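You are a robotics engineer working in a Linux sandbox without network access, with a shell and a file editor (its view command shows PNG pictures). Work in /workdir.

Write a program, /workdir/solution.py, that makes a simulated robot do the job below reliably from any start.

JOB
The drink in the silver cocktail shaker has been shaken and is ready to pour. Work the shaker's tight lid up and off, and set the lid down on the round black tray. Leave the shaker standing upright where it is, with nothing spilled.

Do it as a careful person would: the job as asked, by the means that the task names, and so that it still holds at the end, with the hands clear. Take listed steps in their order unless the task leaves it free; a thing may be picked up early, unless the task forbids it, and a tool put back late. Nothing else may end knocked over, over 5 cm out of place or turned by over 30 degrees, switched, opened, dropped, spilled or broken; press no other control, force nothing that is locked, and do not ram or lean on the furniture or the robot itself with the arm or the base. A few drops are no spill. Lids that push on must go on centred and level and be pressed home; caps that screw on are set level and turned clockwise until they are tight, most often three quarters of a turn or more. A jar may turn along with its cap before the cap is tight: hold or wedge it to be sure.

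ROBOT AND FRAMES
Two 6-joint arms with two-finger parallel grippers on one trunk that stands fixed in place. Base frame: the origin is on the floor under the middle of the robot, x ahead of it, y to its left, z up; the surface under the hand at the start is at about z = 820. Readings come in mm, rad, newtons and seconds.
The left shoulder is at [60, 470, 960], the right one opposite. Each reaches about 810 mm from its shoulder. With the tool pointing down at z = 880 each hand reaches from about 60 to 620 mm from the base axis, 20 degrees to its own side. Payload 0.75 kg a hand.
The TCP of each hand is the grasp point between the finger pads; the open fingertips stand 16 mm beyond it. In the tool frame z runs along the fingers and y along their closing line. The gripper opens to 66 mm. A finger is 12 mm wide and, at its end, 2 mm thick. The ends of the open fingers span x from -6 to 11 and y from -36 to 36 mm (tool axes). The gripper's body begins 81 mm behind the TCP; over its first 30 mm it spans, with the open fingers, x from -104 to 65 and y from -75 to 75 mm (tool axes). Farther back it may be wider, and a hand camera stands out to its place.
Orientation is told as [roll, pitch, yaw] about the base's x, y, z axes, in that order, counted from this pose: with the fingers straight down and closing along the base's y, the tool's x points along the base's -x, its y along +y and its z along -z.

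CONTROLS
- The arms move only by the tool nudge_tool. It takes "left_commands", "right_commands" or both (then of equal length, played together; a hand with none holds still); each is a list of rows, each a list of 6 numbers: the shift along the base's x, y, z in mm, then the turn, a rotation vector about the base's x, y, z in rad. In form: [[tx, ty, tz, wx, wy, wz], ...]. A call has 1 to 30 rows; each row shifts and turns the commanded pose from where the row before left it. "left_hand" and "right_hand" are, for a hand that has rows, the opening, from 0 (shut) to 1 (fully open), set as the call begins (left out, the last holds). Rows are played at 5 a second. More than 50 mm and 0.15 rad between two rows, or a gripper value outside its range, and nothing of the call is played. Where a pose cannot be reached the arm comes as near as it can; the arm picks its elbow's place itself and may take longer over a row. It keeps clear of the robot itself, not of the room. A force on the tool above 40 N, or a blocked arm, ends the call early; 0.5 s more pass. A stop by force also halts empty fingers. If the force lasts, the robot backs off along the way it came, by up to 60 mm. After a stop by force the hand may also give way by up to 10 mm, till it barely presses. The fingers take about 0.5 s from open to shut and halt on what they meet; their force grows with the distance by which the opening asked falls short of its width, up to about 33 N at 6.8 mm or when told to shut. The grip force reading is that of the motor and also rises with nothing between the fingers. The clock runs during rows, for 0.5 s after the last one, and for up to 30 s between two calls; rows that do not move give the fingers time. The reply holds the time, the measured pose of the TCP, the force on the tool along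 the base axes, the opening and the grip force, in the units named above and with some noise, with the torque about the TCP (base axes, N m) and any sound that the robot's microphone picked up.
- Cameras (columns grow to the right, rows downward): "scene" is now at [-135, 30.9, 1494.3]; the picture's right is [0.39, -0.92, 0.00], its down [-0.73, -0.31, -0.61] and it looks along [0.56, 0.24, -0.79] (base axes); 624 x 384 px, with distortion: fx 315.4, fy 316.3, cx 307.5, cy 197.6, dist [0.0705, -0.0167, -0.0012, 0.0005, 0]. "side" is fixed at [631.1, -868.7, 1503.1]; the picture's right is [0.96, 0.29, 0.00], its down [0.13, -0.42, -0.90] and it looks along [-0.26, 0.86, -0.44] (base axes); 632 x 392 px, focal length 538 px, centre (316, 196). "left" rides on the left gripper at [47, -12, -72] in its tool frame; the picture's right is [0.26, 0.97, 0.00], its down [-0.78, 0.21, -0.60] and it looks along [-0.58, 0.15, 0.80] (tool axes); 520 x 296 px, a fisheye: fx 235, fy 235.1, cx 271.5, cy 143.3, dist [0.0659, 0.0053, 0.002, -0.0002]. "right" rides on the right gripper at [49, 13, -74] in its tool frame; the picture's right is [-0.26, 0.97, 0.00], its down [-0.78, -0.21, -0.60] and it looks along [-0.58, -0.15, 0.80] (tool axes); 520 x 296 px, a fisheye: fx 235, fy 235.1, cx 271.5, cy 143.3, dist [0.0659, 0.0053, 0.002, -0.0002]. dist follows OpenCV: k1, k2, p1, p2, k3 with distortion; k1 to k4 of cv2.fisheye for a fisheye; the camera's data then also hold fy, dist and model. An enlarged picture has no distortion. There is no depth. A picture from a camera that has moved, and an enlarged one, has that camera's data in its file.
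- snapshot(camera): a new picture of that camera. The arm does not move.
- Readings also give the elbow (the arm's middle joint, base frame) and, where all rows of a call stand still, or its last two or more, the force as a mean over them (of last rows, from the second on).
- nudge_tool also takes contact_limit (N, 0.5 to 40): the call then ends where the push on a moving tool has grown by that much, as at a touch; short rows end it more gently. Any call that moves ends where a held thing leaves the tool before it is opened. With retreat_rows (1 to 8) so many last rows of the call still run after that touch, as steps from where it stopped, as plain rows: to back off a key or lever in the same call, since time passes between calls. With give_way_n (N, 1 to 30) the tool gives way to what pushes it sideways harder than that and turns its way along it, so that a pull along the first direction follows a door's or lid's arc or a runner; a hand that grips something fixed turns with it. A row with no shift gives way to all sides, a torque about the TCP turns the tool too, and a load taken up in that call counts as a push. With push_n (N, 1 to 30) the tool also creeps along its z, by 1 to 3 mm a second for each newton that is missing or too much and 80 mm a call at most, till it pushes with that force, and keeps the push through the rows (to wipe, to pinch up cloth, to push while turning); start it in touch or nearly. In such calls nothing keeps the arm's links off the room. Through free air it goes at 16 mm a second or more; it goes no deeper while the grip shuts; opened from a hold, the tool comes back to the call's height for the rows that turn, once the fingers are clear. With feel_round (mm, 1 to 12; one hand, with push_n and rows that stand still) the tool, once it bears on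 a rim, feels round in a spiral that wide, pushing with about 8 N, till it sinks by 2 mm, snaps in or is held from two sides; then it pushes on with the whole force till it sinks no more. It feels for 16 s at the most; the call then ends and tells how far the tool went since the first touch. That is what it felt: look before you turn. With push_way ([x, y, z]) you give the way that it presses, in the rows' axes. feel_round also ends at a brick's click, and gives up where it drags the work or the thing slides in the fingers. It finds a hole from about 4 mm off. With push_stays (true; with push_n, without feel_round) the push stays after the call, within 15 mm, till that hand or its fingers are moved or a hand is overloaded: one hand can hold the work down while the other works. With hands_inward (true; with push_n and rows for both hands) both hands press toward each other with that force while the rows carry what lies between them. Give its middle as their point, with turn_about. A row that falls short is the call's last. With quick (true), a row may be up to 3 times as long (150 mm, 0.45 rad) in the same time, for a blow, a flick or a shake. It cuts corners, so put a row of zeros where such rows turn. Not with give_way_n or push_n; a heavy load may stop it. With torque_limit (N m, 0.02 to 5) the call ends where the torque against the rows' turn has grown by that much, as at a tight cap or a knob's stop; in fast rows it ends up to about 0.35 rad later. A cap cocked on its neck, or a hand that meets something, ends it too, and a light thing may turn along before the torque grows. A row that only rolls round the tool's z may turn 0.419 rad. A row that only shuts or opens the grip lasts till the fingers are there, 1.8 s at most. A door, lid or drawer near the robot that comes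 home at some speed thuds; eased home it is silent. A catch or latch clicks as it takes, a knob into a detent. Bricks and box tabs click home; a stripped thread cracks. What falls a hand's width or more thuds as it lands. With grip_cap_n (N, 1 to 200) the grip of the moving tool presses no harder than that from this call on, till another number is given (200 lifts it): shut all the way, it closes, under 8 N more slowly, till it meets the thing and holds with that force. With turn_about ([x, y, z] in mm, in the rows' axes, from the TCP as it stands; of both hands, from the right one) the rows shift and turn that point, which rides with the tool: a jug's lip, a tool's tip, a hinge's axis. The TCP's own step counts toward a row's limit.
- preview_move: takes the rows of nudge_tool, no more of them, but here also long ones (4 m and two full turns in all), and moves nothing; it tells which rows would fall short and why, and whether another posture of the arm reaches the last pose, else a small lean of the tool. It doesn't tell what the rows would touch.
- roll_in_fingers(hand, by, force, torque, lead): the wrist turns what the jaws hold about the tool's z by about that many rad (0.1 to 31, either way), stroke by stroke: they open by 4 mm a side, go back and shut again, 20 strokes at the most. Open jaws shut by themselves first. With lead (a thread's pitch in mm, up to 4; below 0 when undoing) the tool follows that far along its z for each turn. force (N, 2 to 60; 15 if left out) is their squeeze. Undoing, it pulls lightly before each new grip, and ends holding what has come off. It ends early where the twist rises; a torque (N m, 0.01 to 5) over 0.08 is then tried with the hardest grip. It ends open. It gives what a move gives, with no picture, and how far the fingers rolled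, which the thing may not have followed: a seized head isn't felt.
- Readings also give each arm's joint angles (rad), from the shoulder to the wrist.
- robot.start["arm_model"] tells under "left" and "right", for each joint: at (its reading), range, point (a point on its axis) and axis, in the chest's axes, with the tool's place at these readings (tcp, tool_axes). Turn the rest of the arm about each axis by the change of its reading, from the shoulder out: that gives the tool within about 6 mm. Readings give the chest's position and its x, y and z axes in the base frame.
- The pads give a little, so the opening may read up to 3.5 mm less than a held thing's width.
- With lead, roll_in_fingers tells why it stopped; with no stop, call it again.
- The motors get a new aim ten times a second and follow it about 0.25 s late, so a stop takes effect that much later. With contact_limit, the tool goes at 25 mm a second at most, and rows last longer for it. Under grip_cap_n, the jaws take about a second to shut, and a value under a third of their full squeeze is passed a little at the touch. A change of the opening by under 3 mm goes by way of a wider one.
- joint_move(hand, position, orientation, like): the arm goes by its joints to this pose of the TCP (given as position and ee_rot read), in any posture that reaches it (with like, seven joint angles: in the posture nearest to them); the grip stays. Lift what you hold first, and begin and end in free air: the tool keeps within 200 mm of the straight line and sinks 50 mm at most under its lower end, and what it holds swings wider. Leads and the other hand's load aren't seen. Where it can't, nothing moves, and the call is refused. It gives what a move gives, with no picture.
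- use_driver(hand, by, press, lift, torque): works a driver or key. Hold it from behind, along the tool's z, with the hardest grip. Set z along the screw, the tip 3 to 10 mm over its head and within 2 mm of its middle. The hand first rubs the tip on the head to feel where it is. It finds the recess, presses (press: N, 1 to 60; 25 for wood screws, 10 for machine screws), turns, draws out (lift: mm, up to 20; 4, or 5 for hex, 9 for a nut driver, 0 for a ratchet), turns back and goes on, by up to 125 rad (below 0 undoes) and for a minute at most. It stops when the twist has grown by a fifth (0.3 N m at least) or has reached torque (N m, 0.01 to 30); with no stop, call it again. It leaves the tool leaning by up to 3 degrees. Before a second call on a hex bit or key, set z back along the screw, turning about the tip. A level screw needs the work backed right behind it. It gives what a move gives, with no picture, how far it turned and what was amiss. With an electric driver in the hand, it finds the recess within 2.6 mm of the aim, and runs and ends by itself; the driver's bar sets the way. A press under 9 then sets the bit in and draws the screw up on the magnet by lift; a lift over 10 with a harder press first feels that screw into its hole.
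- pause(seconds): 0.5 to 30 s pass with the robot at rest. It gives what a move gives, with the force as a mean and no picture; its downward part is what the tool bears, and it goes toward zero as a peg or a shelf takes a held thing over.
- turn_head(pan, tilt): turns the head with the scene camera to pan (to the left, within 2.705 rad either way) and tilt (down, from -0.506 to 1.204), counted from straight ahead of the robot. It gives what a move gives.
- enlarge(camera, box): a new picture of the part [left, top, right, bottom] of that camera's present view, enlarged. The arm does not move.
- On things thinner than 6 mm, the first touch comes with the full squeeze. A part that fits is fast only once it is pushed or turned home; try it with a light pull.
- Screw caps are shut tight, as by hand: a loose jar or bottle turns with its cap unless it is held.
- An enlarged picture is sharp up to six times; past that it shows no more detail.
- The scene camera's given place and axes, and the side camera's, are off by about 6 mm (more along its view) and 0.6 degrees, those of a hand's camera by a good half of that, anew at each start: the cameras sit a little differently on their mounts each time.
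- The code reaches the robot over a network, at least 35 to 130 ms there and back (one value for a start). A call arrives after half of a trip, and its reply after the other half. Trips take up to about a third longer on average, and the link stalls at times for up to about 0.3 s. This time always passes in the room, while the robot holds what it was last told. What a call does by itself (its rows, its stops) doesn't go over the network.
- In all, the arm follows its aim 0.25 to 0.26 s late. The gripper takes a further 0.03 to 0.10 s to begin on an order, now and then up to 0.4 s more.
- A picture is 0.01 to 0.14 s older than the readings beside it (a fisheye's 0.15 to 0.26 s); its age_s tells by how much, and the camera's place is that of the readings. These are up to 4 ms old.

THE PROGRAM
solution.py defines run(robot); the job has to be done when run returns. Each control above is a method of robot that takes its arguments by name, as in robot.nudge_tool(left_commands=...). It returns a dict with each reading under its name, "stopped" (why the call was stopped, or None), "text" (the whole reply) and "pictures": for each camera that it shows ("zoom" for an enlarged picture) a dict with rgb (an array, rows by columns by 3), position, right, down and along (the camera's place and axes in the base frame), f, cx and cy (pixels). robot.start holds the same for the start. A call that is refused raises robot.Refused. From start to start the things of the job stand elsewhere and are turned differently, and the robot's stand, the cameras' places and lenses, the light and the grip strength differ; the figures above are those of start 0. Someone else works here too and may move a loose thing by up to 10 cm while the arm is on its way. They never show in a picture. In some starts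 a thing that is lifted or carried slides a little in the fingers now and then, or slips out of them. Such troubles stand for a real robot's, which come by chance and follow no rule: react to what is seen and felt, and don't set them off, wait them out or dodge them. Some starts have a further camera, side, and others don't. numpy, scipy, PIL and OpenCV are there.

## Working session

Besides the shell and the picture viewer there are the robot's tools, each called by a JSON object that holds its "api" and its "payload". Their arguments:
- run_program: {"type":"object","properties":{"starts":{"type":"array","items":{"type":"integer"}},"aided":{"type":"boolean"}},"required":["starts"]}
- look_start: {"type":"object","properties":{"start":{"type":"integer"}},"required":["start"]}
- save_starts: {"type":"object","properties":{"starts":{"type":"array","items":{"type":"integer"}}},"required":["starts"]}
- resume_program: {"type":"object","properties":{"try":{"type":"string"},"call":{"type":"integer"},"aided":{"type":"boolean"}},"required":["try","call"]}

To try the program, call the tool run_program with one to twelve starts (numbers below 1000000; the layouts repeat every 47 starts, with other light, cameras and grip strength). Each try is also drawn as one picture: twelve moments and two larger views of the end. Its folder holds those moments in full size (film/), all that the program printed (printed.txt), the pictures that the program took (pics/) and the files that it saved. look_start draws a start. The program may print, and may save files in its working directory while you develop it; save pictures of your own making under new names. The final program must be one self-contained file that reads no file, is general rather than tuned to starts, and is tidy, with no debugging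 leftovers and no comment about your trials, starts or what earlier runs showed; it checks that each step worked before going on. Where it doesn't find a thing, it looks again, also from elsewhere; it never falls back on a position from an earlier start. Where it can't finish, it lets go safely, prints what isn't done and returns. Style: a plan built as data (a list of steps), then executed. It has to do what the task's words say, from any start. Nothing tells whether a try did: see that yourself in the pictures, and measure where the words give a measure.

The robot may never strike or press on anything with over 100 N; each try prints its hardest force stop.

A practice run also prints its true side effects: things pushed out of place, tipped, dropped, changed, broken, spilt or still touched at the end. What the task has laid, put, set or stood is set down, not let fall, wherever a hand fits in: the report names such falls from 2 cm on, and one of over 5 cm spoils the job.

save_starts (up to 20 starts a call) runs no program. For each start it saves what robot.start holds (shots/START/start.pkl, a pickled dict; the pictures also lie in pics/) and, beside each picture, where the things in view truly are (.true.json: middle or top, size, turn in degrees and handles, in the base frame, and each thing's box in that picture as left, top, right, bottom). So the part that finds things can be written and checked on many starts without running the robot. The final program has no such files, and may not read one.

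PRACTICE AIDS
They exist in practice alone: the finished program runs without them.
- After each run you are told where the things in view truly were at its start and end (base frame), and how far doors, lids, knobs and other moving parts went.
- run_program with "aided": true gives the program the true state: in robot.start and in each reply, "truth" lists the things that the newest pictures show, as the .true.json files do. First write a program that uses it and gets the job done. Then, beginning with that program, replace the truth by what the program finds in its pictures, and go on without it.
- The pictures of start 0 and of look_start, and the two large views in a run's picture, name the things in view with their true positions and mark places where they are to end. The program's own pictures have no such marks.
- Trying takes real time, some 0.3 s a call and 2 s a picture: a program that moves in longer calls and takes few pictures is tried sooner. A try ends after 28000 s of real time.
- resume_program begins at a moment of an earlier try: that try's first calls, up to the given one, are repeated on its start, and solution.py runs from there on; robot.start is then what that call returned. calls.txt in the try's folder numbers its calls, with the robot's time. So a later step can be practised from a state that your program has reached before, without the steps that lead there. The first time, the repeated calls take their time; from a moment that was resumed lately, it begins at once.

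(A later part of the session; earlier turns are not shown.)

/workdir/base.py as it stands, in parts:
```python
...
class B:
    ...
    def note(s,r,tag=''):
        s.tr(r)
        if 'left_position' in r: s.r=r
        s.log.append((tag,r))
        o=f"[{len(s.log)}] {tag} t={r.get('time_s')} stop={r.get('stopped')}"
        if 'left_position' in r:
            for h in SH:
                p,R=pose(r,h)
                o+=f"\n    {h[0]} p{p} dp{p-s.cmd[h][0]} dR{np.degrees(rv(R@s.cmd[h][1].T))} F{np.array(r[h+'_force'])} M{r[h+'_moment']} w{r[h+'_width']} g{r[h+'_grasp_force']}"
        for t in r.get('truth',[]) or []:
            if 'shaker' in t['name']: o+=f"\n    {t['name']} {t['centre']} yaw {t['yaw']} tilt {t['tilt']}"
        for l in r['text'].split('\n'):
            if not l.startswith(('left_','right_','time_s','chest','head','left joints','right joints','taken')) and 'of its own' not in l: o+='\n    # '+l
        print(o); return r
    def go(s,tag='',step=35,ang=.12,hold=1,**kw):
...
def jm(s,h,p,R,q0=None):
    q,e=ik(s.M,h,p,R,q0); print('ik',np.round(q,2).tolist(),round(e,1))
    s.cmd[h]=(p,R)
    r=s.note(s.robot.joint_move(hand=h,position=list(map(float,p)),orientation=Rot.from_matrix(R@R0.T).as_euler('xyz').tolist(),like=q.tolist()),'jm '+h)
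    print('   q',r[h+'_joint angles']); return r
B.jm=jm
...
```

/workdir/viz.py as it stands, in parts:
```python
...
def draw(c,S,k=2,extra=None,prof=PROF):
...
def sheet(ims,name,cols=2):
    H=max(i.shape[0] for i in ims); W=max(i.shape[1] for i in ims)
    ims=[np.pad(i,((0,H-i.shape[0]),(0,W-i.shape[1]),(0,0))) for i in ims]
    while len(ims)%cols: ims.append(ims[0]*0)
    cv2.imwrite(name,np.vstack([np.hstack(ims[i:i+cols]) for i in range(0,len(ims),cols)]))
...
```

{"api": "run_program", "payload": {"starts": [0,1,3,6,8,9,12,18], "aided": true}}

```text
start 0: the program ran to its end; ended at 17 s after 20 calls; force stops 0; side effects: none; picture: runs/008_start0/film.png
truly, at the start (base frame, mm): cocktail shaker middle [358.0, -3.0, 903.0], turned 94.0 degrees; round tray middle [447.0, 285.0, 832.0], turned -95.0 degrees; shaker lid middle [358.0, -3.0, 1005.0], turned 94.0 degrees; shot glass middle [585.0, 18.0, 850.0], turned -90.0 degrees; cocktail cherry middle [579.0, -184.0, 833.0], turned -40.0 degrees; shot glass middle [585.0, -62.0, 850.0], turned -90.0 degrees; cocktail cherry middle [579.0, -252.0, 833.0], turned 60.0 degrees; garnish dish middle [595.0, -220.0, 835.0], turned -88.0 degrees; cocktail cherry middle [611.0, -150.0, 833.0], turned -90.0 degrees; cocktail cherry middle [611.0, -218.0, 833.0], turned 10.0 degrees
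truly, at the end (base frame, mm): cocktail shaker middle [358.0, -3.0, 903.0], turned 94.0 degrees; round tray middle [447.0, 285.0, 832.0], turned -95.0 degrees; shaker lid middle [358.0, -3.0, 1005.0], turned 94.0 degrees; shot glass middle [585.0, -62.0, 850.0], turned -90.0 degrees; shot glass middle [585.0, 18.0, 850.0], turned -90.0 degrees; cocktail cherry middle [579.0, -184.0, 833.0], turned -40.0 degrees; cocktail cherry middle [611.0, -150.0, 833.0], turned -90.0 degrees; garnish dish middle [595.0, -220.0, 835.0], turned -88.0 degrees; cocktail cherry middle [579.0, -252.0, 833.0], turned 60.0 degrees; cocktail cherry middle [611.0, -218.0, 833.0], turned 10.0 degrees; cocktail cherry middle [611.0, -286.0, 833.0], turned 110.0 degrees; right glass cupboard door middle [331.0, -144.0, 439.0], turned to 0.0 degrees (shut 0.0, open 108.0)
truly, parts that move: right glass cupboard door turns from 0 (shut) to 108 (open) degrees: 0 at the start, 0 to 0 on the way, 0 at the end
p[  1.1  -2.4 -10.9] dR[1.3 1.  0.1] F[ 3.4 -7.8  2.9] M[0.19, 0.13, 0.04] w65.9 g0.0
    r p[318.2 -65.9 879.6] dp[-1.4 -3.4 -4.8] dR[-0.7  0.6 -0.1] F[ -4.4 -10.2   5.1] M[0.29, -0.17, 0.1] w66.0 g0.1
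    cocktail shaker [358.0, -3.0, 903.0] yaw 94.0 tilt 0
    shaker lid [358.0, -3.0, 1005.0] yaw 94.0 tilt 0
   err [ 0.5  0.3 -0.4]
[11] snap right t=None stop=None
    cocktail shaker [358.0, -3.0, 903.0] yaw 94.0 tilt 0
    shaker lid [358.0, -3.0, 1005.0] yaw 94.0 tilt 0
[12] zr t=None stop=None
    cocktail shaker [358.0, -3.0, 903.0] yaw 94.0 tilt 0
    shaker lid [358.0, -3.0, 1005.0] yaw 94.0 tilt 0
[13] settle t=13.3 stop=None
    l p[ 291.1  100.7 1019.9] dp[-1.8 -0.3 -1. ] dR[ 0.3  0.3 -0.3] F[-0.6 -1.6  7.2] M[0.33, 0.13, 0.01] w65.9 g0.1
    r p[318.3 -65.4 879.6] dp[-1.3 -2.9 -4.8] dR[-0.7  0.6 -0.1] F[-4.3 -8.2  4.8] M[0.23, -0.14, 0.09] w66.0 g0.1
    cocktail shaker [358.0, -3.0, 903.0] yaw 94.0 tilt 0
    shaker lid [358.0, -3.0, 1005.0] yaw 94.0 tilt 0
   err [-2.9  2.2  9.9]
[14] snap left t=None stop=None
    cocktail shaker [358.0, -3.0, 903.0] yaw 94.0 tilt 0
    shaker lid [358.0, -3.0, 1005.0] yaw 94.0 tilt 0
[15] zl t=None stop=None
    cocktail shaker [358.0, -3.0, 903.0] yaw 94.0 tilt 0
    shaker lid [358.0, -3.0, 1005.0] yaw 94.0 tilt 0
[16] settle t=15.1 stop=None
    l p[ 327.7   45.2 1043.3] dp[-2.8  1.4 -7.7] dR[ 0.5  0.4 -0.1] F[-7.8 10.7 -4.9] M[-0.21, -0.19, 0.0] w65.9 g0.1
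    r p[318.6 -65.1 879.9] dp[-1.  -2.6 -4.5] dR[-0.7  0.6 -0.1] F[-2.7 -7.1  5.1] M[0.22, -0.14, 0.07] w66.0 g0.1
    cocktail shaker [358.0, -3.0, 903.0] yaw 94.0 tilt 0
    shaker lid [358.0, -3.0, 1005.0] yaw 94.0 tilt 0
   err [-1.   1.7 -6.7]
[17] settle t=16.1 stop=None
    l p[ 329.    43.5 1049.7] dp[-2.5  1.4 -8. ] dR[ 0.7  0.4 -0. ] F[-8.3  9.8 -5.7] M[-0.24, -0.26, 0.01] w65.9 g0.2
    r p[318.6 -64.9 879.9] dp[-1.  -2.4 -4.5] dR[-0.7  0.6 -0.1] F[-3.7 -6.9  5.5] M[0.23, -0.12, 0.06] w66.0 g0.1
    cocktail shaker [358.0, -3.0, 903.0] yaw 94.0 tilt 0
    shaker lid [358.0, -3.0, 1005.0] yaw 94.0 tilt 0
   err [ 0.3 -0.  -0.3]
[18] snap left t=None stop=None
    cocktail shaker [358.0, -3.0, 903.0] yaw 94.0 tilt 0
    shaker lid [358.0, -3.0, 1005.0] yaw 94.0 tilt 0
[19] zl t=None stop=None
    cocktail shaker [358.0, -3.0, 903.0] yaw 94.0 tilt 0
    shaker lid [358.0, -3.0, 1005.0] yaw 94.0 tilt 0
[20] zoom scene t=None stop=None
    cocktail shaker [358.0, -3.0, 903.0] yaw 94.0 tilt 0
    shaker lid [358.0, -3.0, 1005.0] yaw 94.0 tilt 0

start 1: the program ran to its end; ended at 16 s after 21 calls; force stops 0; side effects: none; picture: runs/008_start1/film.png
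truly, at the start (base frame, mm): cocktail shaker middle [440.0, 78.0, 903.0], turned -108.0 degrees; round tray middle [515.0, 341.0, 832.0], turned -90.0 degrees; shaker lid middle [440.0, 78.0, 1005.0], turned -108.0 degrees; shot glass middle [635.0, 71.0, 850.0], turned -90.0 degrees; shot glass middle [635.0, -9.0, 850.0], turned -90.0 degrees; cocktail cherry middle [629.0, -134.0, 833.0], turned -40.0 degrees
truly, at the end (base frame, mm): cocktail shaker middle [440.0, 78.0, 903.0], turned -108.0 degrees; round tray middle [515.0, 341.0, 832.0], turned -90.0 degrees; shaker lid middle [440.0, 78.0, 1005.0], turned -108.0 degrees; shot glass middle [635.0, -9.0, 850.0], turned -90.0 degrees; shot glass middle [635.0, 71.0, 850.0], turned -90.0 degrees; cocktail cherry middle [629.0, -134.0, 833.0], turned -40.0 degrees; cocktail cherry middle [661.0, -100.0, 833.0], turned -90.0 degrees; garnish dish middle [645.0, -170.0, 835.0], turned -88.0 degrees; cocktail cherry middle [629.0, -202.0, 833.0], turned 60.0 degrees; cocktail cherry middle [661.0, -168.0, 833.0], turned 10.0 degrees; cocktail cherry middle [661.0, -236.0, 833.0], turned 110.0 degrees
.8  1.5] M[0.09, 0.2, 0.04] w65.9 g0.1
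    r p[397.5  17.1 877.6] dp[ -3.   -2.3 -10.9] dR[-1.4  0.5  0.2] F[-7.2 -8.5  2. ] M[0.32, -0.18, -0.07] w66.0 g0.1
    cocktail shaker [440.0, 78.0, 903.0] yaw -108.0 tilt 0
    shaker lid [440.0, 78.0, 1005.0] yaw -108.0 tilt 0
   err [ 0.2  0.7 -2.4]
[12] snap right t=None stop=None
    cocktail shaker [440.0, 78.0, 903.0] yaw -108.0 tilt 0
    shaker lid [440.0, 78.0, 1005.0] yaw -108.0 tilt 0
[13] zr t=None stop=None
    cocktail shaker [440.0, 78.0, 903.0] yaw -108.0 tilt 0
    shaker lid [440.0, 78.0, 1005.0] yaw -108.0 tilt 0
[14] settle t=13.2 stop=None
    l p[ 354.4  166.6 1020.5] dp[-0.2  1.2 -0.2] dR[0.4 0.5 0.3] F[ 0.5 -0.6  6.8] M[0.31, 0.22, -0.02] w65.9 g0.1
    r p[397.9  17.3 877.9] dp[ -2.6  -2.1 -10.6] dR[-1.4  0.4  0.2] F[-6.3 -7.5  2.1] M[0.26, -0.17, -0.07] w66.0 g0.1
    cocktail shaker [440.0, 78.0, 903.0] yaw -108.0 tilt 0
    shaker lid [440.0, 78.0, 1005.0] yaw -108.0 tilt 0
   err [-2.1  2.4 10.5]
[15] snap left t=None stop=None
    cocktail shaker [440.0, 78.0, 903.0] yaw -108.0 tilt 0
    shaker lid [440.0, 78.0, 1005.0] yaw -108.0 tilt 0
[16] zl t=None stop=None
    cocktail shaker [440.0, 78.0, 903.0] yaw -108.0 tilt 0
    shaker lid [440.0, 78.0, 1005.0] yaw -108.0 tilt 0
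[17] settle t=14.8 stop=None
    l p[ 400.1  118.8 1043.9] dp[-1.8  2.5 -6.3] dR[0.4 0.6 0.3] F[-8.5  9.3 -5.3] M[-0.3, -0.25, 0.0] w65.9 g0.2
    r p[398.1  17.2 877.9] dp[ -2.4  -2.2 -10.6] dR[-1.3  0.4  0.2] F[-5.  -5.5  1.8] M[0.24, -0.14, -0.06] w66.0 g0.1
    cocktail shaker [440.0, 78.0, 903.0] yaw -108.0 tilt 0
    shaker lid [440.0, 78.0, 1005.0] yaw -108.0 tilt 0
   err [-1.6  1.3 -6.1]
[18] settle t=15.8 stop=None
    l p[ 401.3  117.5 1050.1] dp[-2.2  2.5 -6.2] dR[0.4 0.7 0.3] F[-7.7 10.5 -5.3] M[-0.3, -0.21, 0.0] w65.9 g0.1
    r p[398.2  17.3 877.9] dp[ -2.3  -2.1 -10.6] dR[-1.3  0.4  0.2] F[-5.7 -5.1  2.4] M[0.22, -0.15, -0.06] w66.0 g0.0
    cocktail shaker [440.0, 78.0, 903.0] yaw -108.0 tilt 0
    shaker lid [440.0, 78.0, 1005.0] yaw -108.0 tilt 0
   err [-0.4  0.   0.1]
[19] snap left t=None stop=None
    cocktail shaker [440.0, 78.0, 903.0] yaw -108.0 tilt 0
    shaker lid [440.0, 78.0, 1005.0] yaw -108.0 tilt 0
[20] zl t=None stop=None
    cocktail shaker [440.0, 78.0, 903.0] yaw -108.0 tilt 0
    shaker lid [440.0, 78.0, 1005.0] yaw -108.0 tilt 0
[21] zoom scene t=None stop=None
    cocktail shaker [440.0, 78.0, 903.0] yaw -108.0 tilt 0
    shaker lid [440.0, 78.0, 1005.0] yaw -108.0 tilt 0

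start 3: the program ran to its end; ended at 16 s after 21 calls; force stops 0; side effects: none; picture: runs/008_start3/film.png
truly, at the start (base frame, mm): cocktail shaker middle [490.0, -73.0, 903.0], turned 159.0 degrees; round tray middle [677.0, 335.0, 832.0], turned -93.0 degrees; shaker lid middle [490.0, -73.0, 1005.0], turned 159.0 degrees; cocktail cherry middle [629.0, -202.0, 833.0], turned 60.0 degrees; cocktail cherry middle [629.0, -134.0, 833.0], turned -40.0 degrees; garnish dish middle [645.0, -170.0, 835.0], turned -88.0 degrees; cocktail cherry middle [661.0, -236.0, 833.0], turned 110.0 degrees; cocktail cherry middle [661.0, -168.0, 833.0], turned 10.0 degrees; cocktail cherry middle [661.0, -100.0, 833.0], turned -90.0 degrees
truly, at the end (base frame, mm): cocktail shaker middle [490.0, -73.0, 903.0], turned 159.0 degrees; round tray middle [677.0, 335.0, 832.0], turned -93.0 degrees; shaker lid middle [490.0, -73.0, 1005.0], turned 159.0 degrees; cocktail cherry middle [629.0, -134.0, 833.0], turned -40.0 degrees; cocktail cherry middle [629.0, -202.0, 833.0], turned 60.0 degrees; garnish dish middle [645.0, -170.0, 835.0], turned -88.0 degrees; cocktail cherry middle [661.0, -100.0, 833.0], turned -90.0 degrees; cocktail cherry middle [661.0, -168.0, 833.0], turned 10.0 degrees; cocktail cherry middle [661.0, -236.0, 833.0], turned 110.0 degrees; shot glass middle [696.0, 30.0, 850.0], turned -90.0 degrees; shot glass middle [696.0, 110.0, 850.0], turned -90.0 degrees; right glass cupboard door middle [381.0, -94.0, 439.0], turned to 0.0 degrees (shut 0.0, open 108.0); muddler middle [665.0, -470.0, 834.0], turned -93.0 degrees; bar spoon middle [605.0, -490.0, 824.0], turned -88.0 degrees
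truly, parts that move: right glass cupboard door turns from 0 (shut) to 108 (open) degrees: 0 at the start, 0 to 0 on the way, 0 at the end
 g0.1
    r p[ 434.2 -122.9  876.1] dp[ -3.9  -1.5 -10.7] dR[-0.7  0.7  0.1] F[-3.3 -1.9 -0.8] M[0.33, -0.29, -0.07] w66.0 g0.1
    cocktail shaker [490.0, -73.0, 903.0] yaw 159.0 tilt 0
    shaker lid [490.0, -73.0, 1005.0] yaw 159.0 tilt 0
   err [-0.7  1.  -3.9]
[12] snap right t=None stop=None
    cocktail shaker [490.0, -73.0, 903.0] yaw 159.0 tilt 0
    shaker lid [490.0, -73.0, 1005.0] yaw 159.0 tilt 0
[13] zr t=None stop=None
    cocktail shaker [490.0, -73.0, 903.0] yaw 159.0 tilt 0
    shaker lid [490.0, -73.0, 1005.0] yaw 159.0 tilt 0
[14] settle t=13.1 stop=None
    l p[ 413.2   24.8 1027. ] dp[-0.4 -0.9 -3.7] dR[ 0.4  0.5 -0.1] F[-0.3 -1.6  6.1] M[0.32, 0.17, 0.01] w66.1 g0.0
    r p[ 434.4 -123.   876.1] dp[ -3.7  -1.6 -10.7] dR[-0.7  0.7  0.1] F[-3.2 -1.   0.9] M[0.26, -0.27, -0.1] w66.0 g0.1
    cocktail shaker [490.0, -73.0, 903.0] yaw 159.0 tilt 0
    shaker lid [490.0, -73.0, 1005.0] yaw 159.0 tilt 0
   err [-2.3  3.7 17. ]
[15] snap left t=None stop=None
    cocktail shaker [490.0, -73.0, 903.0] yaw 159.0 tilt 0
    shaker lid [490.0, -73.0, 1005.0] yaw 159.0 tilt 0
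[16] zl t=None stop=None
    cocktail shaker [490.0, -73.0, 903.0] yaw 159.0 tilt 0
    shaker lid [490.0, -73.0, 1005.0] yaw 159.0 tilt 0
[17] settle t=14.7 stop=None
    l p[ 455.9  -27.6 1043.4] dp[ -0.3   1.3 -10.3] dR[ 0.8  0.8 -0.1] F[-15.5  17.7  -7.2] M[-0.21, -0.17, 0.02] w66.1 g0.1
    r p[ 434.4 -123.1  875.7] dp[ -3.7  -1.7 -11.1] dR[-0.9  0.9  0.1] F[-3.3 -3.2 -1. ] M[0.31, -0.32, 0.03] w66.0 g0.0
    cocktail shaker [490.0, -73.0, 903.0] yaw 159.0 tilt 0
    shaker lid [490.0, -73.0, 1005.0] yaw 159.0 tilt 0
   err [ 0.   2.3 -6.6]
[18] settle t=15.7 stop=None
    l p[ 456.8  -28.8 1049.4] dp[  0.6   2.4 -10.9] dR[ 1.2  0.9 -0.1] F[-14.4  19.1  -6.6] M[-0.17, -0.04, -0.05] w66.1 g0.1
    r p[ 434.5 -123.1  875.7] dp[ -3.6  -1.7 -11.1] dR[-0.9  0.9  0.1] F[-2.6 -2.6 -1.7] M[0.3, -0.33, 0.05] w66.0 g0.1
    cocktail shaker [490.0, -73.0, 903.0] yaw 159.0 tilt 0
    shaker lid [490.0, -73.0, 1005.0] yaw 159.0 tilt 0
   err [ 0.9  1.1 -0.6]
[19] snap left t=None stop=None
    cocktail shaker [490.0, -73.0, 903.0] yaw 159.0 tilt 0
    shaker lid [490.0, -73.0, 1005.0] yaw 159.0 tilt 0
[20] zl t=None stop=None
    cocktail shaker [490.0, -73.0, 903.0] yaw 159.0 tilt 0
    shaker lid [490.0, -73.0, 1005.0] yaw 159.0 tilt 0
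[21] zoom scene t=None stop=None
    cocktail shaker [490.0, -73.0, 903.0] yaw 159.0 tilt 0
    shaker lid [490.0, -73.0, 1005.0] yaw 159.0 tilt 0

start 6: the program ran to its end; ended at 16 s after 21 calls; force stops 0; side effects: none; picture: runs/008_start6/film.png
truly, at the start (base frame, mm): cocktail shaker middle [422.0, 107.0, 903.0], turned 173.0 degrees; round tray middle [475.0, 427.0, 832.0], turned -177.0 degrees; shaker lid middle [422.0, 107.0, 1005.0], turned 173.0 degrees; cocktail cherry middle [629.0, -134.0, 833.0], turned -40.0 degrees; shot glass middle [635.0, 157.0, 850.0], turned -90.0 degrees; cocktail cherry middle [629.0, -202.0, 833.0], turned 60.0 degrees; shot glass middle [635.0, 77.0, 850.0], turned -90.0 degrees
truly, at the end (base frame, mm): cocktail shaker middle [422.0, 107.0, 903.0], turned 173.0 degrees; round tray middle [475.0, 427.0, 832.0], turned -177.0 degrees; shaker lid middle [422.0, 107.0, 1005.0], turned 173.0 degrees; shot glass middle [635.0, 77.0, 850.0], turned -90.0 degrees; shot glass middle [635.0, 157.0, 850.0], turned -90.0 degrees; cocktail cherry middle [629.0, -134.0, 833.0], turned -40.0 degrees; cocktail cherry middle [661.0, -100.0, 833.0], turned -90.0 degrees; garnish dish middle [645.0, -170.0, 835.0], turned -88.0 degrees; cocktail cherry middle [629.0, -202.0, 833.0], turned 60.0 degrees; cocktail cherry middle [661.0, -168.0, 833.0], turned 10.0 degrees; cocktail cherry middle [661.0, -236.0, 833.0], turned 110.0 degrees; right glass cupboard door middle [381.0, -94.0, 439.0], turned to 0.0 degrees (shut 0.0, open 108.0)
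truly, parts that move: right glass cupboard door turns from 0 (shut) to 108 (open) degrees: 0 at the start, 0 to 0 on the way, 0 at the end
] M[0.09, 0.3, 0.03] w66.1 g0.1
    r p[382.1  43.5 875.4] dp[ -1.7  -5.5 -14. ] dR[-1.4  0.6 -0.2] F[ -7.8 -13.3   0.7] M[0.41, -0.17, -0.05] w65.9 g0.0
    cocktail shaker [422.0, 107.0, 903.0] yaw 173.0 tilt 0
    shaker lid [422.0, 107.0, 1005.0] yaw 173.0 tilt 0
   err [-0.   0.  -4.6]
[12] snap right t=None stop=None
    cocktail shaker [422.0, 107.0, 903.0] yaw 173.0 tilt 0
    shaker lid [422.0, 107.0, 1005.0] yaw 173.0 tilt 0
[13] zr t=None stop=None
    cocktail shaker [422.0, 107.0, 903.0] yaw 173.0 tilt 0
    shaker lid [422.0, 107.0, 1005.0] yaw 173.0 tilt 0
[14] settle t=13.3 stop=None
    l p[ 335.   196.8 1019.8] dp[-0.3  3.6  0.6] dR[0.3 0.4 0.4] F[0.9 1.5 6.4] M[0.22, 0.35, 0.0] w66.1 g0.0
    r p[382.2  44.  875.8] dp[ -1.6  -5.  -13.6] dR[-1.4  0.6 -0.1] F[ -6.3 -10.1   0.8] M[0.33, -0.2, -0.04] w65.9 g0.1
    cocktail shaker [422.0, 107.0, 903.0] yaw 173.0 tilt 0
    shaker lid [422.0, 107.0, 1005.0] yaw 173.0 tilt 0
   err [-2.3  4.8  9.8]
[15] snap left t=None stop=None
    cocktail shaker [422.0, 107.0, 903.0] yaw 173.0 tilt 0
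    shaker lid [422.0, 107.0, 1005.0] yaw 173.0 tilt 0
[16] zl t=None stop=None
    cocktail shaker [422.0, 107.0, 903.0] yaw 173.0 tilt 0
    shaker lid [422.0, 107.0, 1005.0] yaw 173.0 tilt 0
[17] settle t=14.9 stop=None
    l p[ 381.3  144.6 1043.5] dp[-2.2  2.2 -5.9] dR[ 0.6  0.5 -0.1] F[-7.4  9.8 -4.3] M[-0.3, -0.24, 0.04] w66.1 g0.1
    r p[382.5  44.5 876.1] dp[ -1.3  -4.5 -13.3] dR[-1.3  0.6 -0.1] F[-4.8 -7.8  0.8] M[0.3, -0.14, -0.03] w65.9 g0.1
    cocktail shaker [422.0, 107.0, 903.0] yaw 173.0 tilt 0
    shaker lid [422.0, 107.0, 1005.0] yaw 173.0 tilt 0
   err [-1.9 -1.3 -6.5]
[18] settle t=15.9 stop=None
    l p[ 382.2  144.3 1046.9] dp[-3.1  0.6 -9. ] dR[ 0.9  0.9 -0.2] F[-6.7  7.9 -7.2] M[-0.34, -0.21, 0.01] w66.1 g0.1
    r p[382.5  44.7 876.2] dp[ -1.3  -4.3 -13.2] dR[-1.3  0.6 -0.1] F[-5.1 -8.5  0.7] M[0.3, -0.15, -0.04] w65.9 g0.0
    cocktail shaker [422.0, 107.0, 903.0] yaw 173.0 tilt 0
    shaker lid [422.0, 107.0, 1005.0] yaw 173.0 tilt 0
   err [-1.  -1.6 -3.1]
[19] snap left t=None stop=None
    cocktail shaker [422.0, 107.0, 903.0] yaw 173.0 tilt 0
    shaker lid [422.0, 107.0, 1005.0] yaw 173.0 tilt 0
[20] zl t=None stop=None
    cocktail shaker [422.0, 107.0, 903.0] yaw 173.0 tilt 0
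    shaker lid [422.0, 107.0, 1005.0] yaw 173.0 tilt 0
[21] zoom scene t=None stop=None
    cocktail shaker [422.0, 107.0, 903.0] yaw 173.0 tilt 0
    shaker lid [422.0, 107.0, 1005.0] yaw 173.0 tilt 0

start 8: the program ran to its end; ended at 17 s after 21 calls; force stops 0; side effects: none; picture: runs/008_start8/film.png
truly, at the start (base frame, mm): cocktail shaker middle [430.0, 186.0, 903.0], turned 147.0 degrees; round tray middle [529.0, 463.0, 832.0], turned -177.0 degrees; shaker lid middle [430.0, 186.0, 1005.0], turned 147.0 degrees
truly, at the end (base frame, mm): cocktail shaker middle [430.0, 186.0, 903.0], turned 147.0 degrees; round tray middle [529.0, 463.0, 832.0], turned -177.0 degrees; shaker lid middle [430.0, 186.0, 1005.0], turned 147.0 degrees; shot glass middle [635.0, 107.0, 850.0], turned -90.0 degrees; shot glass middle [635.0, 187.0, 850.0], turned -90.0 degrees; cocktail cherry middle [629.0, -84.0, 833.0], turned -40.0 degrees; cocktail cherry middle [661.0, -50.0, 833.0], turned -90.0 degrees; garnish dish middle [645.0, -120.0, 835.0], turned -88.0 degrees; cocktail cherry middle [661.0, -118.0, 833.0], turned 10.0 degrees; cocktail cherry middle [629.0, -152.0, 833.0], turned 60.0 degrees; cocktail cherry middle [661.0, -186.0, 833.0], turned 110.0 degrees
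3.3] M[0.07, 0.25, 0.06] w65.9 g0.0
    r p[394.6 120.5 875.9] dp[  0.5  -4.1 -15.6] dR[-1.3  0.7 -0. ] F[-3.  -7.3  2.4] M[0.28, -0.22, 0.03] w65.9 g0.1
    cocktail shaker [430.0, 186.0, 903.0] yaw 147.0 tilt 0
    shaker lid [430.0, 186.0, 1005.0] yaw 147.0 tilt 0
   err [ 1.4 -0.2 -4.1]
[12] snap right t=None stop=None
    cocktail shaker [430.0, 186.0, 903.0] yaw 147.0 tilt 0
    shaker lid [430.0, 186.0, 1005.0] yaw 147.0 tilt 0
[13] zr t=None stop=None
    cocktail shaker [430.0, 186.0, 903.0] yaw 147.0 tilt 0
    shaker lid [430.0, 186.0, 1005.0] yaw 147.0 tilt 0
[14] settle t=14.0 stop=None
    l p[ 332.2  260.7 1017. ] dp[-1.   0.5  0.1] dR[0.3 0.2 0.1] F[0.5 1.8 7.8] M[0.23, 0.39, -0.01] w65.9 g0.1
    r p[393.5 121.  875.7] dp[ -0.6  -3.6 -15.8] dR[-1.3  0.7 -0.1] F[-2.3 -5.5  0.5] M[0.25, -0.18, 0.03] w65.9 g0.0
    cocktail shaker [430.0, 186.0, 903.0] yaw 147.0 tilt 0
    shaker lid [430.0, 186.0, 1005.0] yaw 147.0 tilt 0
   err [-2.6  1.6  7. ]
[15] snap left t=None stop=None
    cocktail shaker [430.0, 186.0, 903.0] yaw 147.0 tilt 0
    shaker lid [430.0, 186.0, 1005.0] yaw 147.0 tilt 0
[16] zl t=None stop=None
    cocktail shaker [430.0, 186.0, 903.0] yaw 147.0 tilt 0
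    shaker lid [430.0, 186.0, 1005.0] yaw 147.0 tilt 0
[17] settle t=15.7 stop=None
    l p[ 383.9  219.9 1044.2] dp[-3.4  0.9 -5.7] dR[ 0.2  0.6 -0.1] F[-10.5   6.   -6.1] M[-0.2, -0.36, 0.01] w65.9 g0.0
    r p[393.4 121.2 875.7] dp[ -0.7  -3.4 -15.8] dR[-1.3  0.7 -0.1] F[-1.9 -5.  -0.1] M[0.22, -0.16, 0.07] w65.9 g0.1
    cocktail shaker [430.0, 186.0, 903.0] yaw 147.0 tilt 0
    shaker lid [430.0, 186.0, 1005.0] yaw 147.0 tilt 0
   err [-2.5  0.4 -5.8]
[18] settle t=16.7 stop=None
    l p[ 388.1  221.  1049.7] dp[-1.7  2.4 -6. ] dR[0.3 0.4 0.2] F[-8.4  8.6 -5.4] M[-0.3, -0.33, -0.02] w65.9 g0.0
    r p[393.3 121.3 875.8] dp[ -0.8  -3.3 -15.7] dR[-1.3  0.7 -0.1] F[-3.  -5.2  0.8] M[0.27, -0.12, -0.06] w65.9 g0.0
    cocktail shaker [430.0, 186.0, 903.0] yaw 147.0 tilt 0
    shaker lid [430.0, 186.0, 1005.0] yaw 147.0 tilt 0
   err [ 1.7  1.5 -0.3]
[19] snap left t=None stop=None
    cocktail shaker [430.0, 186.0, 903.0] yaw 147.0 tilt 0
    shaker lid [430.0, 186.0, 1005.0] yaw 147.0 tilt 0
[20] zl t=None stop=None
    cocktail shaker [430.0, 186.0, 903.0] yaw 147.0 tilt 0
    shaker lid [430.0, 186.0, 1005.0] yaw 147.0 tilt 0
[21] zoom scene t=None stop=None
    cocktail shaker [430.0, 186.0, 903.0] yaw 147.0 tilt 0
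    shaker lid [430.0, 186.0, 1005.0] yaw 147.0 tilt 0

start 9: the program ran to its end; ended at 16 s after 20 calls; force stops 0; side effects: none; picture: runs/008_start9/film.png
truly, at the start (base frame, mm): cocktail shaker middle [512.0, -126.0, 903.0], turned 106.0 degrees; round tray middle [532.0, 278.0, 832.0], turned 176.0 degrees; shaker lid middle [512.0, -126.0, 1005.0], turned 106.0 degrees; shot glass middle [635.0, 23.0, 850.0], turned -90.0 degrees; shot glass middle [635.0, -57.0, 850.0], turned -90.0 degrees
truly, at the end (base frame, mm): cocktail shaker middle [512.0, -126.0, 903.0], turned 106.0 degrees; round tray middle [532.0, 278.0, 832.0], turned 176.0 degrees; shaker lid middle [512.0, -126.0, 1005.0], turned 106.0 degrees; cocktail cherry middle [629.0, -184.0, 833.0], turned -40.0 degrees; cocktail cherry middle [629.0, -252.0, 833.0], turned 60.0 degrees; garnish dish middle [645.0, -220.0, 835.0], turned -88.0 degrees; cocktail cherry middle [661.0, -218.0, 833.0], turned 10.0 degrees; cocktail cherry middle [661.0, -150.0, 833.0], turned -90.0 degrees; shot glass middle [635.0, -57.0, 850.0], turned -90.0 degrees; cocktail cherry middle [661.0, -286.0, 833.0], turned 110.0 degrees; shot glass middle [635.0, 23.0, 850.0], turned -90.0 degrees; muddler middle [665.0, -520.0, 834.0], turned -93.0 degrees; bar spoon middle [605.0, -540.0, 824.0], turned -88.0 degrees; right glass cupboard door middle [381.0, -144.0, 439.0], turned to 0.0 degrees (shut 0.0, open 108.0)
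truly, parts that move: right glass cupboard door turns from 0 (shut) to 108 (open) degrees: 0 at the start, 0 to 0 on the way, 0 at the end
0.0
    r p[ 451.7 -170.8  880.4] dp[-3.1 -2.5 -4.4] dR[-0.4  0.8 -0.1] F[-7.5 -7.4  5. ] M[0.25, -0.27, -0.05] w66.1 g0.0
    cocktail shaker [512.0, -126.0, 903.0] yaw 106.0 tilt 0
    shaker lid [512.0, -126.0, 1005.0] yaw 106.0 tilt 0
   err [-0.6  0.6  0.4]
[11] snap right t=None stop=None
    cocktail shaker [512.0, -126.0, 903.0] yaw 106.0 tilt 0
    shaker lid [512.0, -126.0, 1005.0] yaw 106.0 tilt 0
[12] zr t=None stop=None
    cocktail shaker [512.0, -126.0, 903.0] yaw 106.0 tilt 0
    shaker lid [512.0, -126.0, 1005.0] yaw 106.0 tilt 0
[13] settle t=13.1 stop=None
    l p[ 435.   -27.3 1031.2] dp[-2.4 -0.9 -4.1] dR[ 0.6  0.3 -0.2] F[ 0.8 -2.   6.7] M[0.29, 0.3, 0.0] w66.1 g0.1
    r p[ 452.  -170.5  880.5] dp[-2.8 -2.2 -4.3] dR[-0.4  0.8 -0.1] F[-7.1 -6.4  4.1] M[0.26, -0.21, -0.03] w66.1 g0.2
    cocktail shaker [512.0, -126.0, 903.0] yaw 106.0 tilt 0
    shaker lid [512.0, -126.0, 1005.0] yaw 106.0 tilt 0
   err [-4.5  3.1 21.2]
[14] snap left t=None stop=None
    cocktail shaker [512.0, -126.0, 903.0] yaw 106.0 tilt 0
    shaker lid [512.0, -126.0, 1005.0] yaw 106.0 tilt 0
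[15] zl t=None stop=None
    cocktail shaker [512.0, -126.0, 903.0] yaw 106.0 tilt 0
    shaker lid [512.0, -126.0, 1005.0] yaw 106.0 tilt 0
[16] settle t=14.7 stop=None
    l p[ 478.9  -81.1 1043.1] dp[ -2.2   0.2 -11. ] dR[1.  0.6 0.2] F[-15.   19.5  -5.5] M[-0.27, -0.29, 0.0] w66.1 g0.0
    r p[ 451.7 -170.1  880.5] dp[-3.1 -1.8 -4.3] dR[-0.4  0.8 -0.1] F[-6.2 -5.8  3.3] M[0.23, -0.23, -0.02] w66.1 g0.1
    cocktail shaker [512.0, -126.0, 903.0] yaw 106.0 tilt 0
    shaker lid [512.0, -126.0, 1005.0] yaw 106.0 tilt 0
   err [ 0.1  1.1 -6.9]
[17] settle t=15.7 stop=None
    l p[ 478.9  -82.2 1047.8] dp[ -2.1   0.2 -13.2] dR[ 1.2  1.  -0. ] F[-9.7 10.1 -2. ] M[0.12, 0.01, 0.02] w66.1 g0.0
    r p[ 451.8 -169.9  880.5] dp[-3.  -1.6 -4.3] dR[-0.4  0.8 -0.1] F[-4.8 -4.3  3.7] M[0.21, -0.22, -0.05] w66.1 g0.0
    cocktail shaker [512.0, -126.0, 903.0] yaw 106.0 tilt 0
    shaker lid [512.0, -126.0, 1005.0] yaw 106.0 tilt 0
   err [ 0.1 -0.  -2.2]
[18] snap left t=None stop=None
    cocktail shaker [512.0, -126.0, 903.0] yaw 106.0 tilt 0
    shaker lid [512.0, -126.0, 1005.0] yaw 106.0 tilt 0
[19] zl t=None stop=None
    cocktail shaker [512.0, -126.0, 903.0] yaw 106.0 tilt 0
    shaker lid [512.0, -126.0, 1005.0] yaw 106.0 tilt 0
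[20] zoom scene t=None stop=None
    cocktail shaker [512.0, -126.0, 903.0] yaw 106.0 tilt 0
    shaker lid [512.0, -126.0, 1005.0] yaw 106.0 tilt 0

start 12: the program ran to its end; ended at 15 s after 21 calls; force stops 0; side effects: none; picture: runs/008_start12/film.png
truly, at the start (base frame, mm): cocktail shaker middle [589.0, 47.0, 903.0], turned 102.0 degrees; round tray middle [598.0, 336.0, 832.0], turned -175.0 degrees; shaker lid middle [589.0, 47.0, 1005.0], turned 102.0 degrees
truly, at the end (base frame, mm): cocktail shaker middle [589.0, 47.0, 903.0], turned 102.0 degrees; round tray middle [598.0, 336.0, 832.0], turned -175.0 degrees; shaker lid middle [589.0, 47.0, 1005.0], turned 102.0 degrees; shot glass middle [685.0, -23.0, 850.0], turned -90.0 degrees; shot glass middle [685.0, 57.0, 850.0], turned -90.0 degrees; cocktail cherry middle [679.0, -134.0, 833.0], turned -40.0 degrees; garnish dish middle [695.0, -170.0, 835.0], turned -88.0 degrees; cocktail cherry middle [711.0, -168.0, 833.0], turned 10.0 degrees; cocktail cherry middle [679.0, -202.0, 833.0], turned 60.0 degrees; cocktail cherry middle [711.0, -236.0, 833.0], turned 110.0 degrees
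 0.2] F[ 7.3 -8.1  2.1] M[0.09, 0.04, -0.01] w66.2 g0.0
    r p[537.9  -5.4 876.7] dp[  0.7  -2.7 -13.9] dR[-0.9  0.9 -0.1] F[-0.7 -2.   1.4] M[0.26, -0.29, 0.05] w66.0 g0.1
    cocktail shaker [589.0, 47.0, 903.0] yaw 102.0 tilt 0
    shaker lid [589.0, 47.0, 1005.0] yaw 102.0 tilt 0
   err [ 2.5  0.  -3.3]
[12] snap right t=None stop=None
    cocktail shaker [589.0, 47.0, 903.0] yaw 102.0 tilt 0
    shaker lid [589.0, 47.0, 1005.0] yaw 102.0 tilt 0
[13] zr t=None stop=None
    cocktail shaker [589.0, 47.0, 903.0] yaw 102.0 tilt 0
    shaker lid [589.0, 47.0, 1005.0] yaw 102.0 tilt 0
[14] settle t=12.8 stop=None
    l p[ 492.7  125.3 1026.7] dp[ 0.4  0.1 -2.2] dR[0.2 0.4 0.1] F[ 2.8 -1.7  6.5] M[0.22, 0.27, 0.0] w66.2 g0.1
    r p[537.6  -5.3 876.3] dp[  0.4  -2.6 -14.3] dR[-1.   1.  -0.1] F[-1.6 -1.8  0.6] M[0.22, -0.3, 0.06] w66.0 g0.0
    cocktail shaker [589.0, 47.0, 903.0] yaw 102.0 tilt 0
    shaker lid [589.0, 47.0, 1005.0] yaw 102.0 tilt 0
   err [-2.6  3.4 16.7]
[15] snap left t=None stop=None
    cocktail shaker [589.0, 47.0, 903.0] yaw 102.0 tilt 0
    shaker lid [589.0, 47.0, 1005.0] yaw 102.0 tilt 0
[16] zl t=None stop=None
    cocktail shaker [589.0, 47.0, 903.0] yaw 102.0 tilt 0
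    shaker lid [589.0, 47.0, 1005.0] yaw 102.0 tilt 0
[17] settle t=14.2 stop=None
    l p[ 545.3   83.8 1042.3] dp[-0.4  2.5 -9.9] dR[0.7 0.8 0.2] F[-16.3  14.7  -6.6] M[-0.24, -0.2, -0.02] w66.2 g0.1
    r p[537.5  -5.2 876.2] dp[  0.3  -2.5 -14.4] dR[-1.   1.  -0.1] F[-1.2 -2.3  1.2] M[0.23, -0.25, 0.04] w66.0 g0.0
    cocktail shaker [589.0, 47.0, 903.0] yaw 102.0 tilt 0
    shaker lid [589.0, 47.0, 1005.0] yaw 102.0 tilt 0
   err [-0.7  2.5 -7.7]
[18] settle t=15.2 stop=None
    l p[ 545.3   80.8 1047.9] dp[ -1.1   2.  -12. ] dR[0.9 1.2 0.1] F[-16.   12.9  -6.9] M[0.0, -0.15, -0.03] w66.2 g0.0
    r p[537.5  -5.5 875.8] dp[  0.3  -2.8 -14.8] dR[-1.   1.  -0.1] F[-0.8 -1.9  0.4] M[0.19, -0.24, 0.08] w66.0 g0.0
    cocktail shaker [589.0, 47.0, 903.0] yaw 102.0 tilt 0
    shaker lid [589.0, 47.0, 1005.0] yaw 102.0 tilt 0
   err [-0.7 -0.5 -2.1]
[19] snap left t=None stop=None
    cocktail shaker [589.0, 47.0, 903.0] yaw 102.0 tilt 0
    shaker lid [589.0, 47.0, 1005.0] yaw 102.0 tilt 0
[20] zl t=None stop=None
    cocktail shaker [589.0, 47.0, 903.0] yaw 102.0 tilt 0
    shaker lid [589.0, 47.0, 1005.0] yaw 102.0 tilt 0
[21] zoom scene t=None stop=None
    cocktail shaker [589.0, 47.0, 903.0] yaw 102.0 tilt 0
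    shaker lid [589.0, 47.0, 1005.0] yaw 102.0 tilt 0

start 18: the program ran to its end; ended at 18 s after 21 calls; force stops 0; side effects: none; picture: runs/008_start18/film.png
truly, at the start (base frame, mm): cocktail shaker middle [331.0, -48.0, 903.0], turned 120.0 degrees; round tray middle [411.0, 359.0, 832.0], turned 180.0 degrees; shaker lid middle [331.0, -48.0, 1005.0], turned 120.0 degrees; cocktail cherry middle [579.0, -252.0, 833.0], turned 60.0 degrees; cocktail cherry middle [579.0, -184.0, 833.0], turned -40.0 degrees; garnish dish middle [595.0, -220.0, 835.0], turned -88.0 degrees; cocktail cherry middle [611.0, -218.0, 833.0], turned 10.0 degrees; cocktail cherry middle [611.0, -286.0, 833.0], turned 110.0 degrees; cocktail cherry middle [611.0, -150.0, 833.0], turned -90.0 degrees; shot glass middle [585.0, 108.0, 850.0], turned -90.0 degrees; shot glass middle [585.0, 28.0, 850.0], turned -90.0 degrees
truly, at the end (base frame, mm): cocktail shaker middle [331.0, -48.0, 903.0], turned 120.0 degrees; round tray middle [411.0, 359.0, 832.0], turned 180.0 degrees; shaker lid middle [331.0, -48.0, 1005.0], turned 120.0 degrees; cocktail cherry middle [579.0, -184.0, 833.0], turned -40.0 degrees; shot glass middle [585.0, 28.0, 850.0], turned -90.0 degrees; cocktail cherry middle [611.0, -150.0, 833.0], turned -90.0 degrees; cocktail cherry middle [579.0, -252.0, 833.0], turned 60.0 degrees; garnish dish middle [595.0, -220.0, 835.0], turned -88.0 degrees; shot glass middle [585.0, 108.0, 850.0], turned -90.0 degrees; cocktail cherry middle [611.0, -218.0, 833.0], turned 10.0 degrees; cocktail cherry middle [611.0, -286.0, 833.0], turned 110.0 degrees
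[0.19, 0.16, -0.01] w66.1 g0.1
    r p[ 289.9 -110.2  879.1] dp[-3.2 -3.  -5.4] dR[-0.6  0.6 -0. ] F[-6.3 -6.7  2.3] M[0.35, -0.13, -0.12] w66.0 g0.1
    cocktail shaker [331.0, -48.0, 903.0] yaw 120.0 tilt 0
    shaker lid [331.0, -48.0, 1005.0] yaw 120.0 tilt 0
   err [-0.6  0.9 -0.9]
[12] snap right t=None stop=None
    cocktail shaker [331.0, -48.0, 903.0] yaw 120.0 tilt 0
    shaker lid [331.0, -48.0, 1005.0] yaw 120.0 tilt 0
[13] zr t=None stop=None
    cocktail shaker [331.0, -48.0, 903.0] yaw 120.0 tilt 0
    shaker lid [331.0, -48.0, 1005.0] yaw 120.0 tilt 0
[14] settle t=14.5 stop=None
    l p[ 272.8   61.6 1022.3] dp[-0.8  0.1 -1. ] dR[0.2 0.3 0. ] F[ 0.4 -1.   6.3] M[0.25, 0.16, 0.02] w66.1 g0.1
    r p[ 290.5 -109.7  879.4] dp[-2.6 -2.5 -5.1] dR[-0.5  0.5 -0. ] F[-5.1 -4.   2.4] M[0.31, -0.11, -0.09] w66.0 g0.1
    cocktail shaker [331.0, -48.0, 903.0] yaw 120.0 tilt 0
    shaker lid [331.0, -48.0, 1005.0] yaw 120.0 tilt 0
   err [-2.6  3.3 12.3]
[15] snap left t=None stop=None
    cocktail shaker [331.0, -48.0, 903.0] yaw 120.0 tilt 0
    shaker lid [331.0, -48.0, 1005.0] yaw 120.0 tilt 0
[16] zl t=None stop=None
    cocktail shaker [331.0, -48.0, 903.0] yaw 120.0 tilt 0
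    shaker lid [331.0, -48.0, 1005.0] yaw 120.0 tilt 0
[17] settle t=16.3 stop=None
    l p[ 304.2    3.2 1042.4] dp[-2.1  2.6 -8.6] dR[ 0.6  0.4 -0. ] F[-6.1 13.9 -4.3] M[-0.29, -0.1, 0.04] w66.1 g0.0
    r p[ 290.7 -109.5  879.5] dp[-2.4 -2.3 -5. ] dR[-0.5  0.5 -0. ] F[-4.  -3.6  1.6] M[0.3, -0.07, -0.08] w66.0 g0.0
    cocktail shaker [331.0, -48.0, 903.0] yaw 120.0 tilt 0
    shaker lid [331.0, -48.0, 1005.0] yaw 120.0 tilt 0
   err [-1.3  2.5 -7.6]
[18] settle t=17.4 stop=None
    l p[ 305.4    0.1 1050.8] dp[-2.2  2.  -7.8] dR[ 1.   0.6 -0. ] F[-7.7 13.4 -4.9] M[-0.26, -0.18, -0.03] w66.1 g0.1
    r p[ 290.8 -109.4  879.6] dp[-2.3 -2.2 -4.9] dR[-0.6  0.5 -0.1] F[-3.3 -4.6  1.6] M[0.24, -0.07, -0.11] w66.0 g0.1
    cocktail shaker [331.0, -48.0, 903.0] yaw 120.0 tilt 0
    shaker lid [331.0, -48.0, 1005.0] yaw 120.0 tilt 0
   err [-0.1 -0.6  0.8]
[19] snap left t=None stop=None
    cocktail shaker [331.0, -48.0, 903.0] yaw 120.0 tilt 0
    shaker lid [331.0, -48.0, 1005.0] yaw 120.0 tilt 0
[20] zl t=None stop=None
    cocktail shaker [331.0, -48.0, 903.0] yaw 120.0 tilt 0
    shaker lid [331.0, -48.0, 1005.0] yaw 120.0 tilt 0
[21] zoom scene t=None stop=None
    cocktail shaker [331.0, -48.0, 903.0] yaw 120.0 tilt 0
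    shaker lid [331.0, -48.0, 1005.0] yaw 120.0 tilt 0
```

```bash
cd /workdir; ls runs; python3 viz.py runs/008_start0
```

```text
003_start11
003_start9
004_start9
005_start4
006_start4
007_start4
008_start0
008_start1
008_start12
008_start18
008_start3
008_start6
008_start8
008_start9
```

View /workdir/pics/s.png

```text
read_image /workdir/pics/s.png failed: ret.returncode=1, ret.stderr=b'convert: the picture is 1872x5616 pixels; each side may be at most 4096\n'
```

```bash
cd /workdir; sed -i "s/        print(o); return r/        open('log.txt','a').write(o+'\\\\n'); return r/; s/; print('ik'.*//; s/    print('   q',r\[h+'_joint angles'\]); return r/    return r/; /print('   err'/d" base.py; grep -n "print\|log.txt" base.py
cat > data.py <<'E'
import pickle,glob
def items(pat):
    for d in sorted(glob.glob(pat)):
        L=pickle.load(open(d+'/log.pkl','rb')); S=None; last=None
        for i,(t,r) in enumerate(L):
            if 'left_position' in r: last=r
            for x in r.get('truth',[]):
                if x['name']=='cocktail shaker': S=x['centre'][:2]
            for n,c in r['pictures'].items(): yield d,i,t,c,S,last
E
python3 -c "
from data import *; from viz import *
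A=list(items('runs/008_*'))
ims=[draw(c,None,1.2) for d,i,t,c,S,l in A if t in('snap right','zr') and d[-1] in '0369']
sheet(ims,'pics/s.png',4)
ims=[draw(c,None,1.) for d,i,t,c,S,l in A if t in('snap left','zl') and d[-1] in '0369']
sheet(ims,'pics/s2.png',4)
"
```

```text
3:np.set_printoptions(precision=1,suppress=True,linewidth=170)
31:        open('log.txt','a').write(o+'\n'); return r
```

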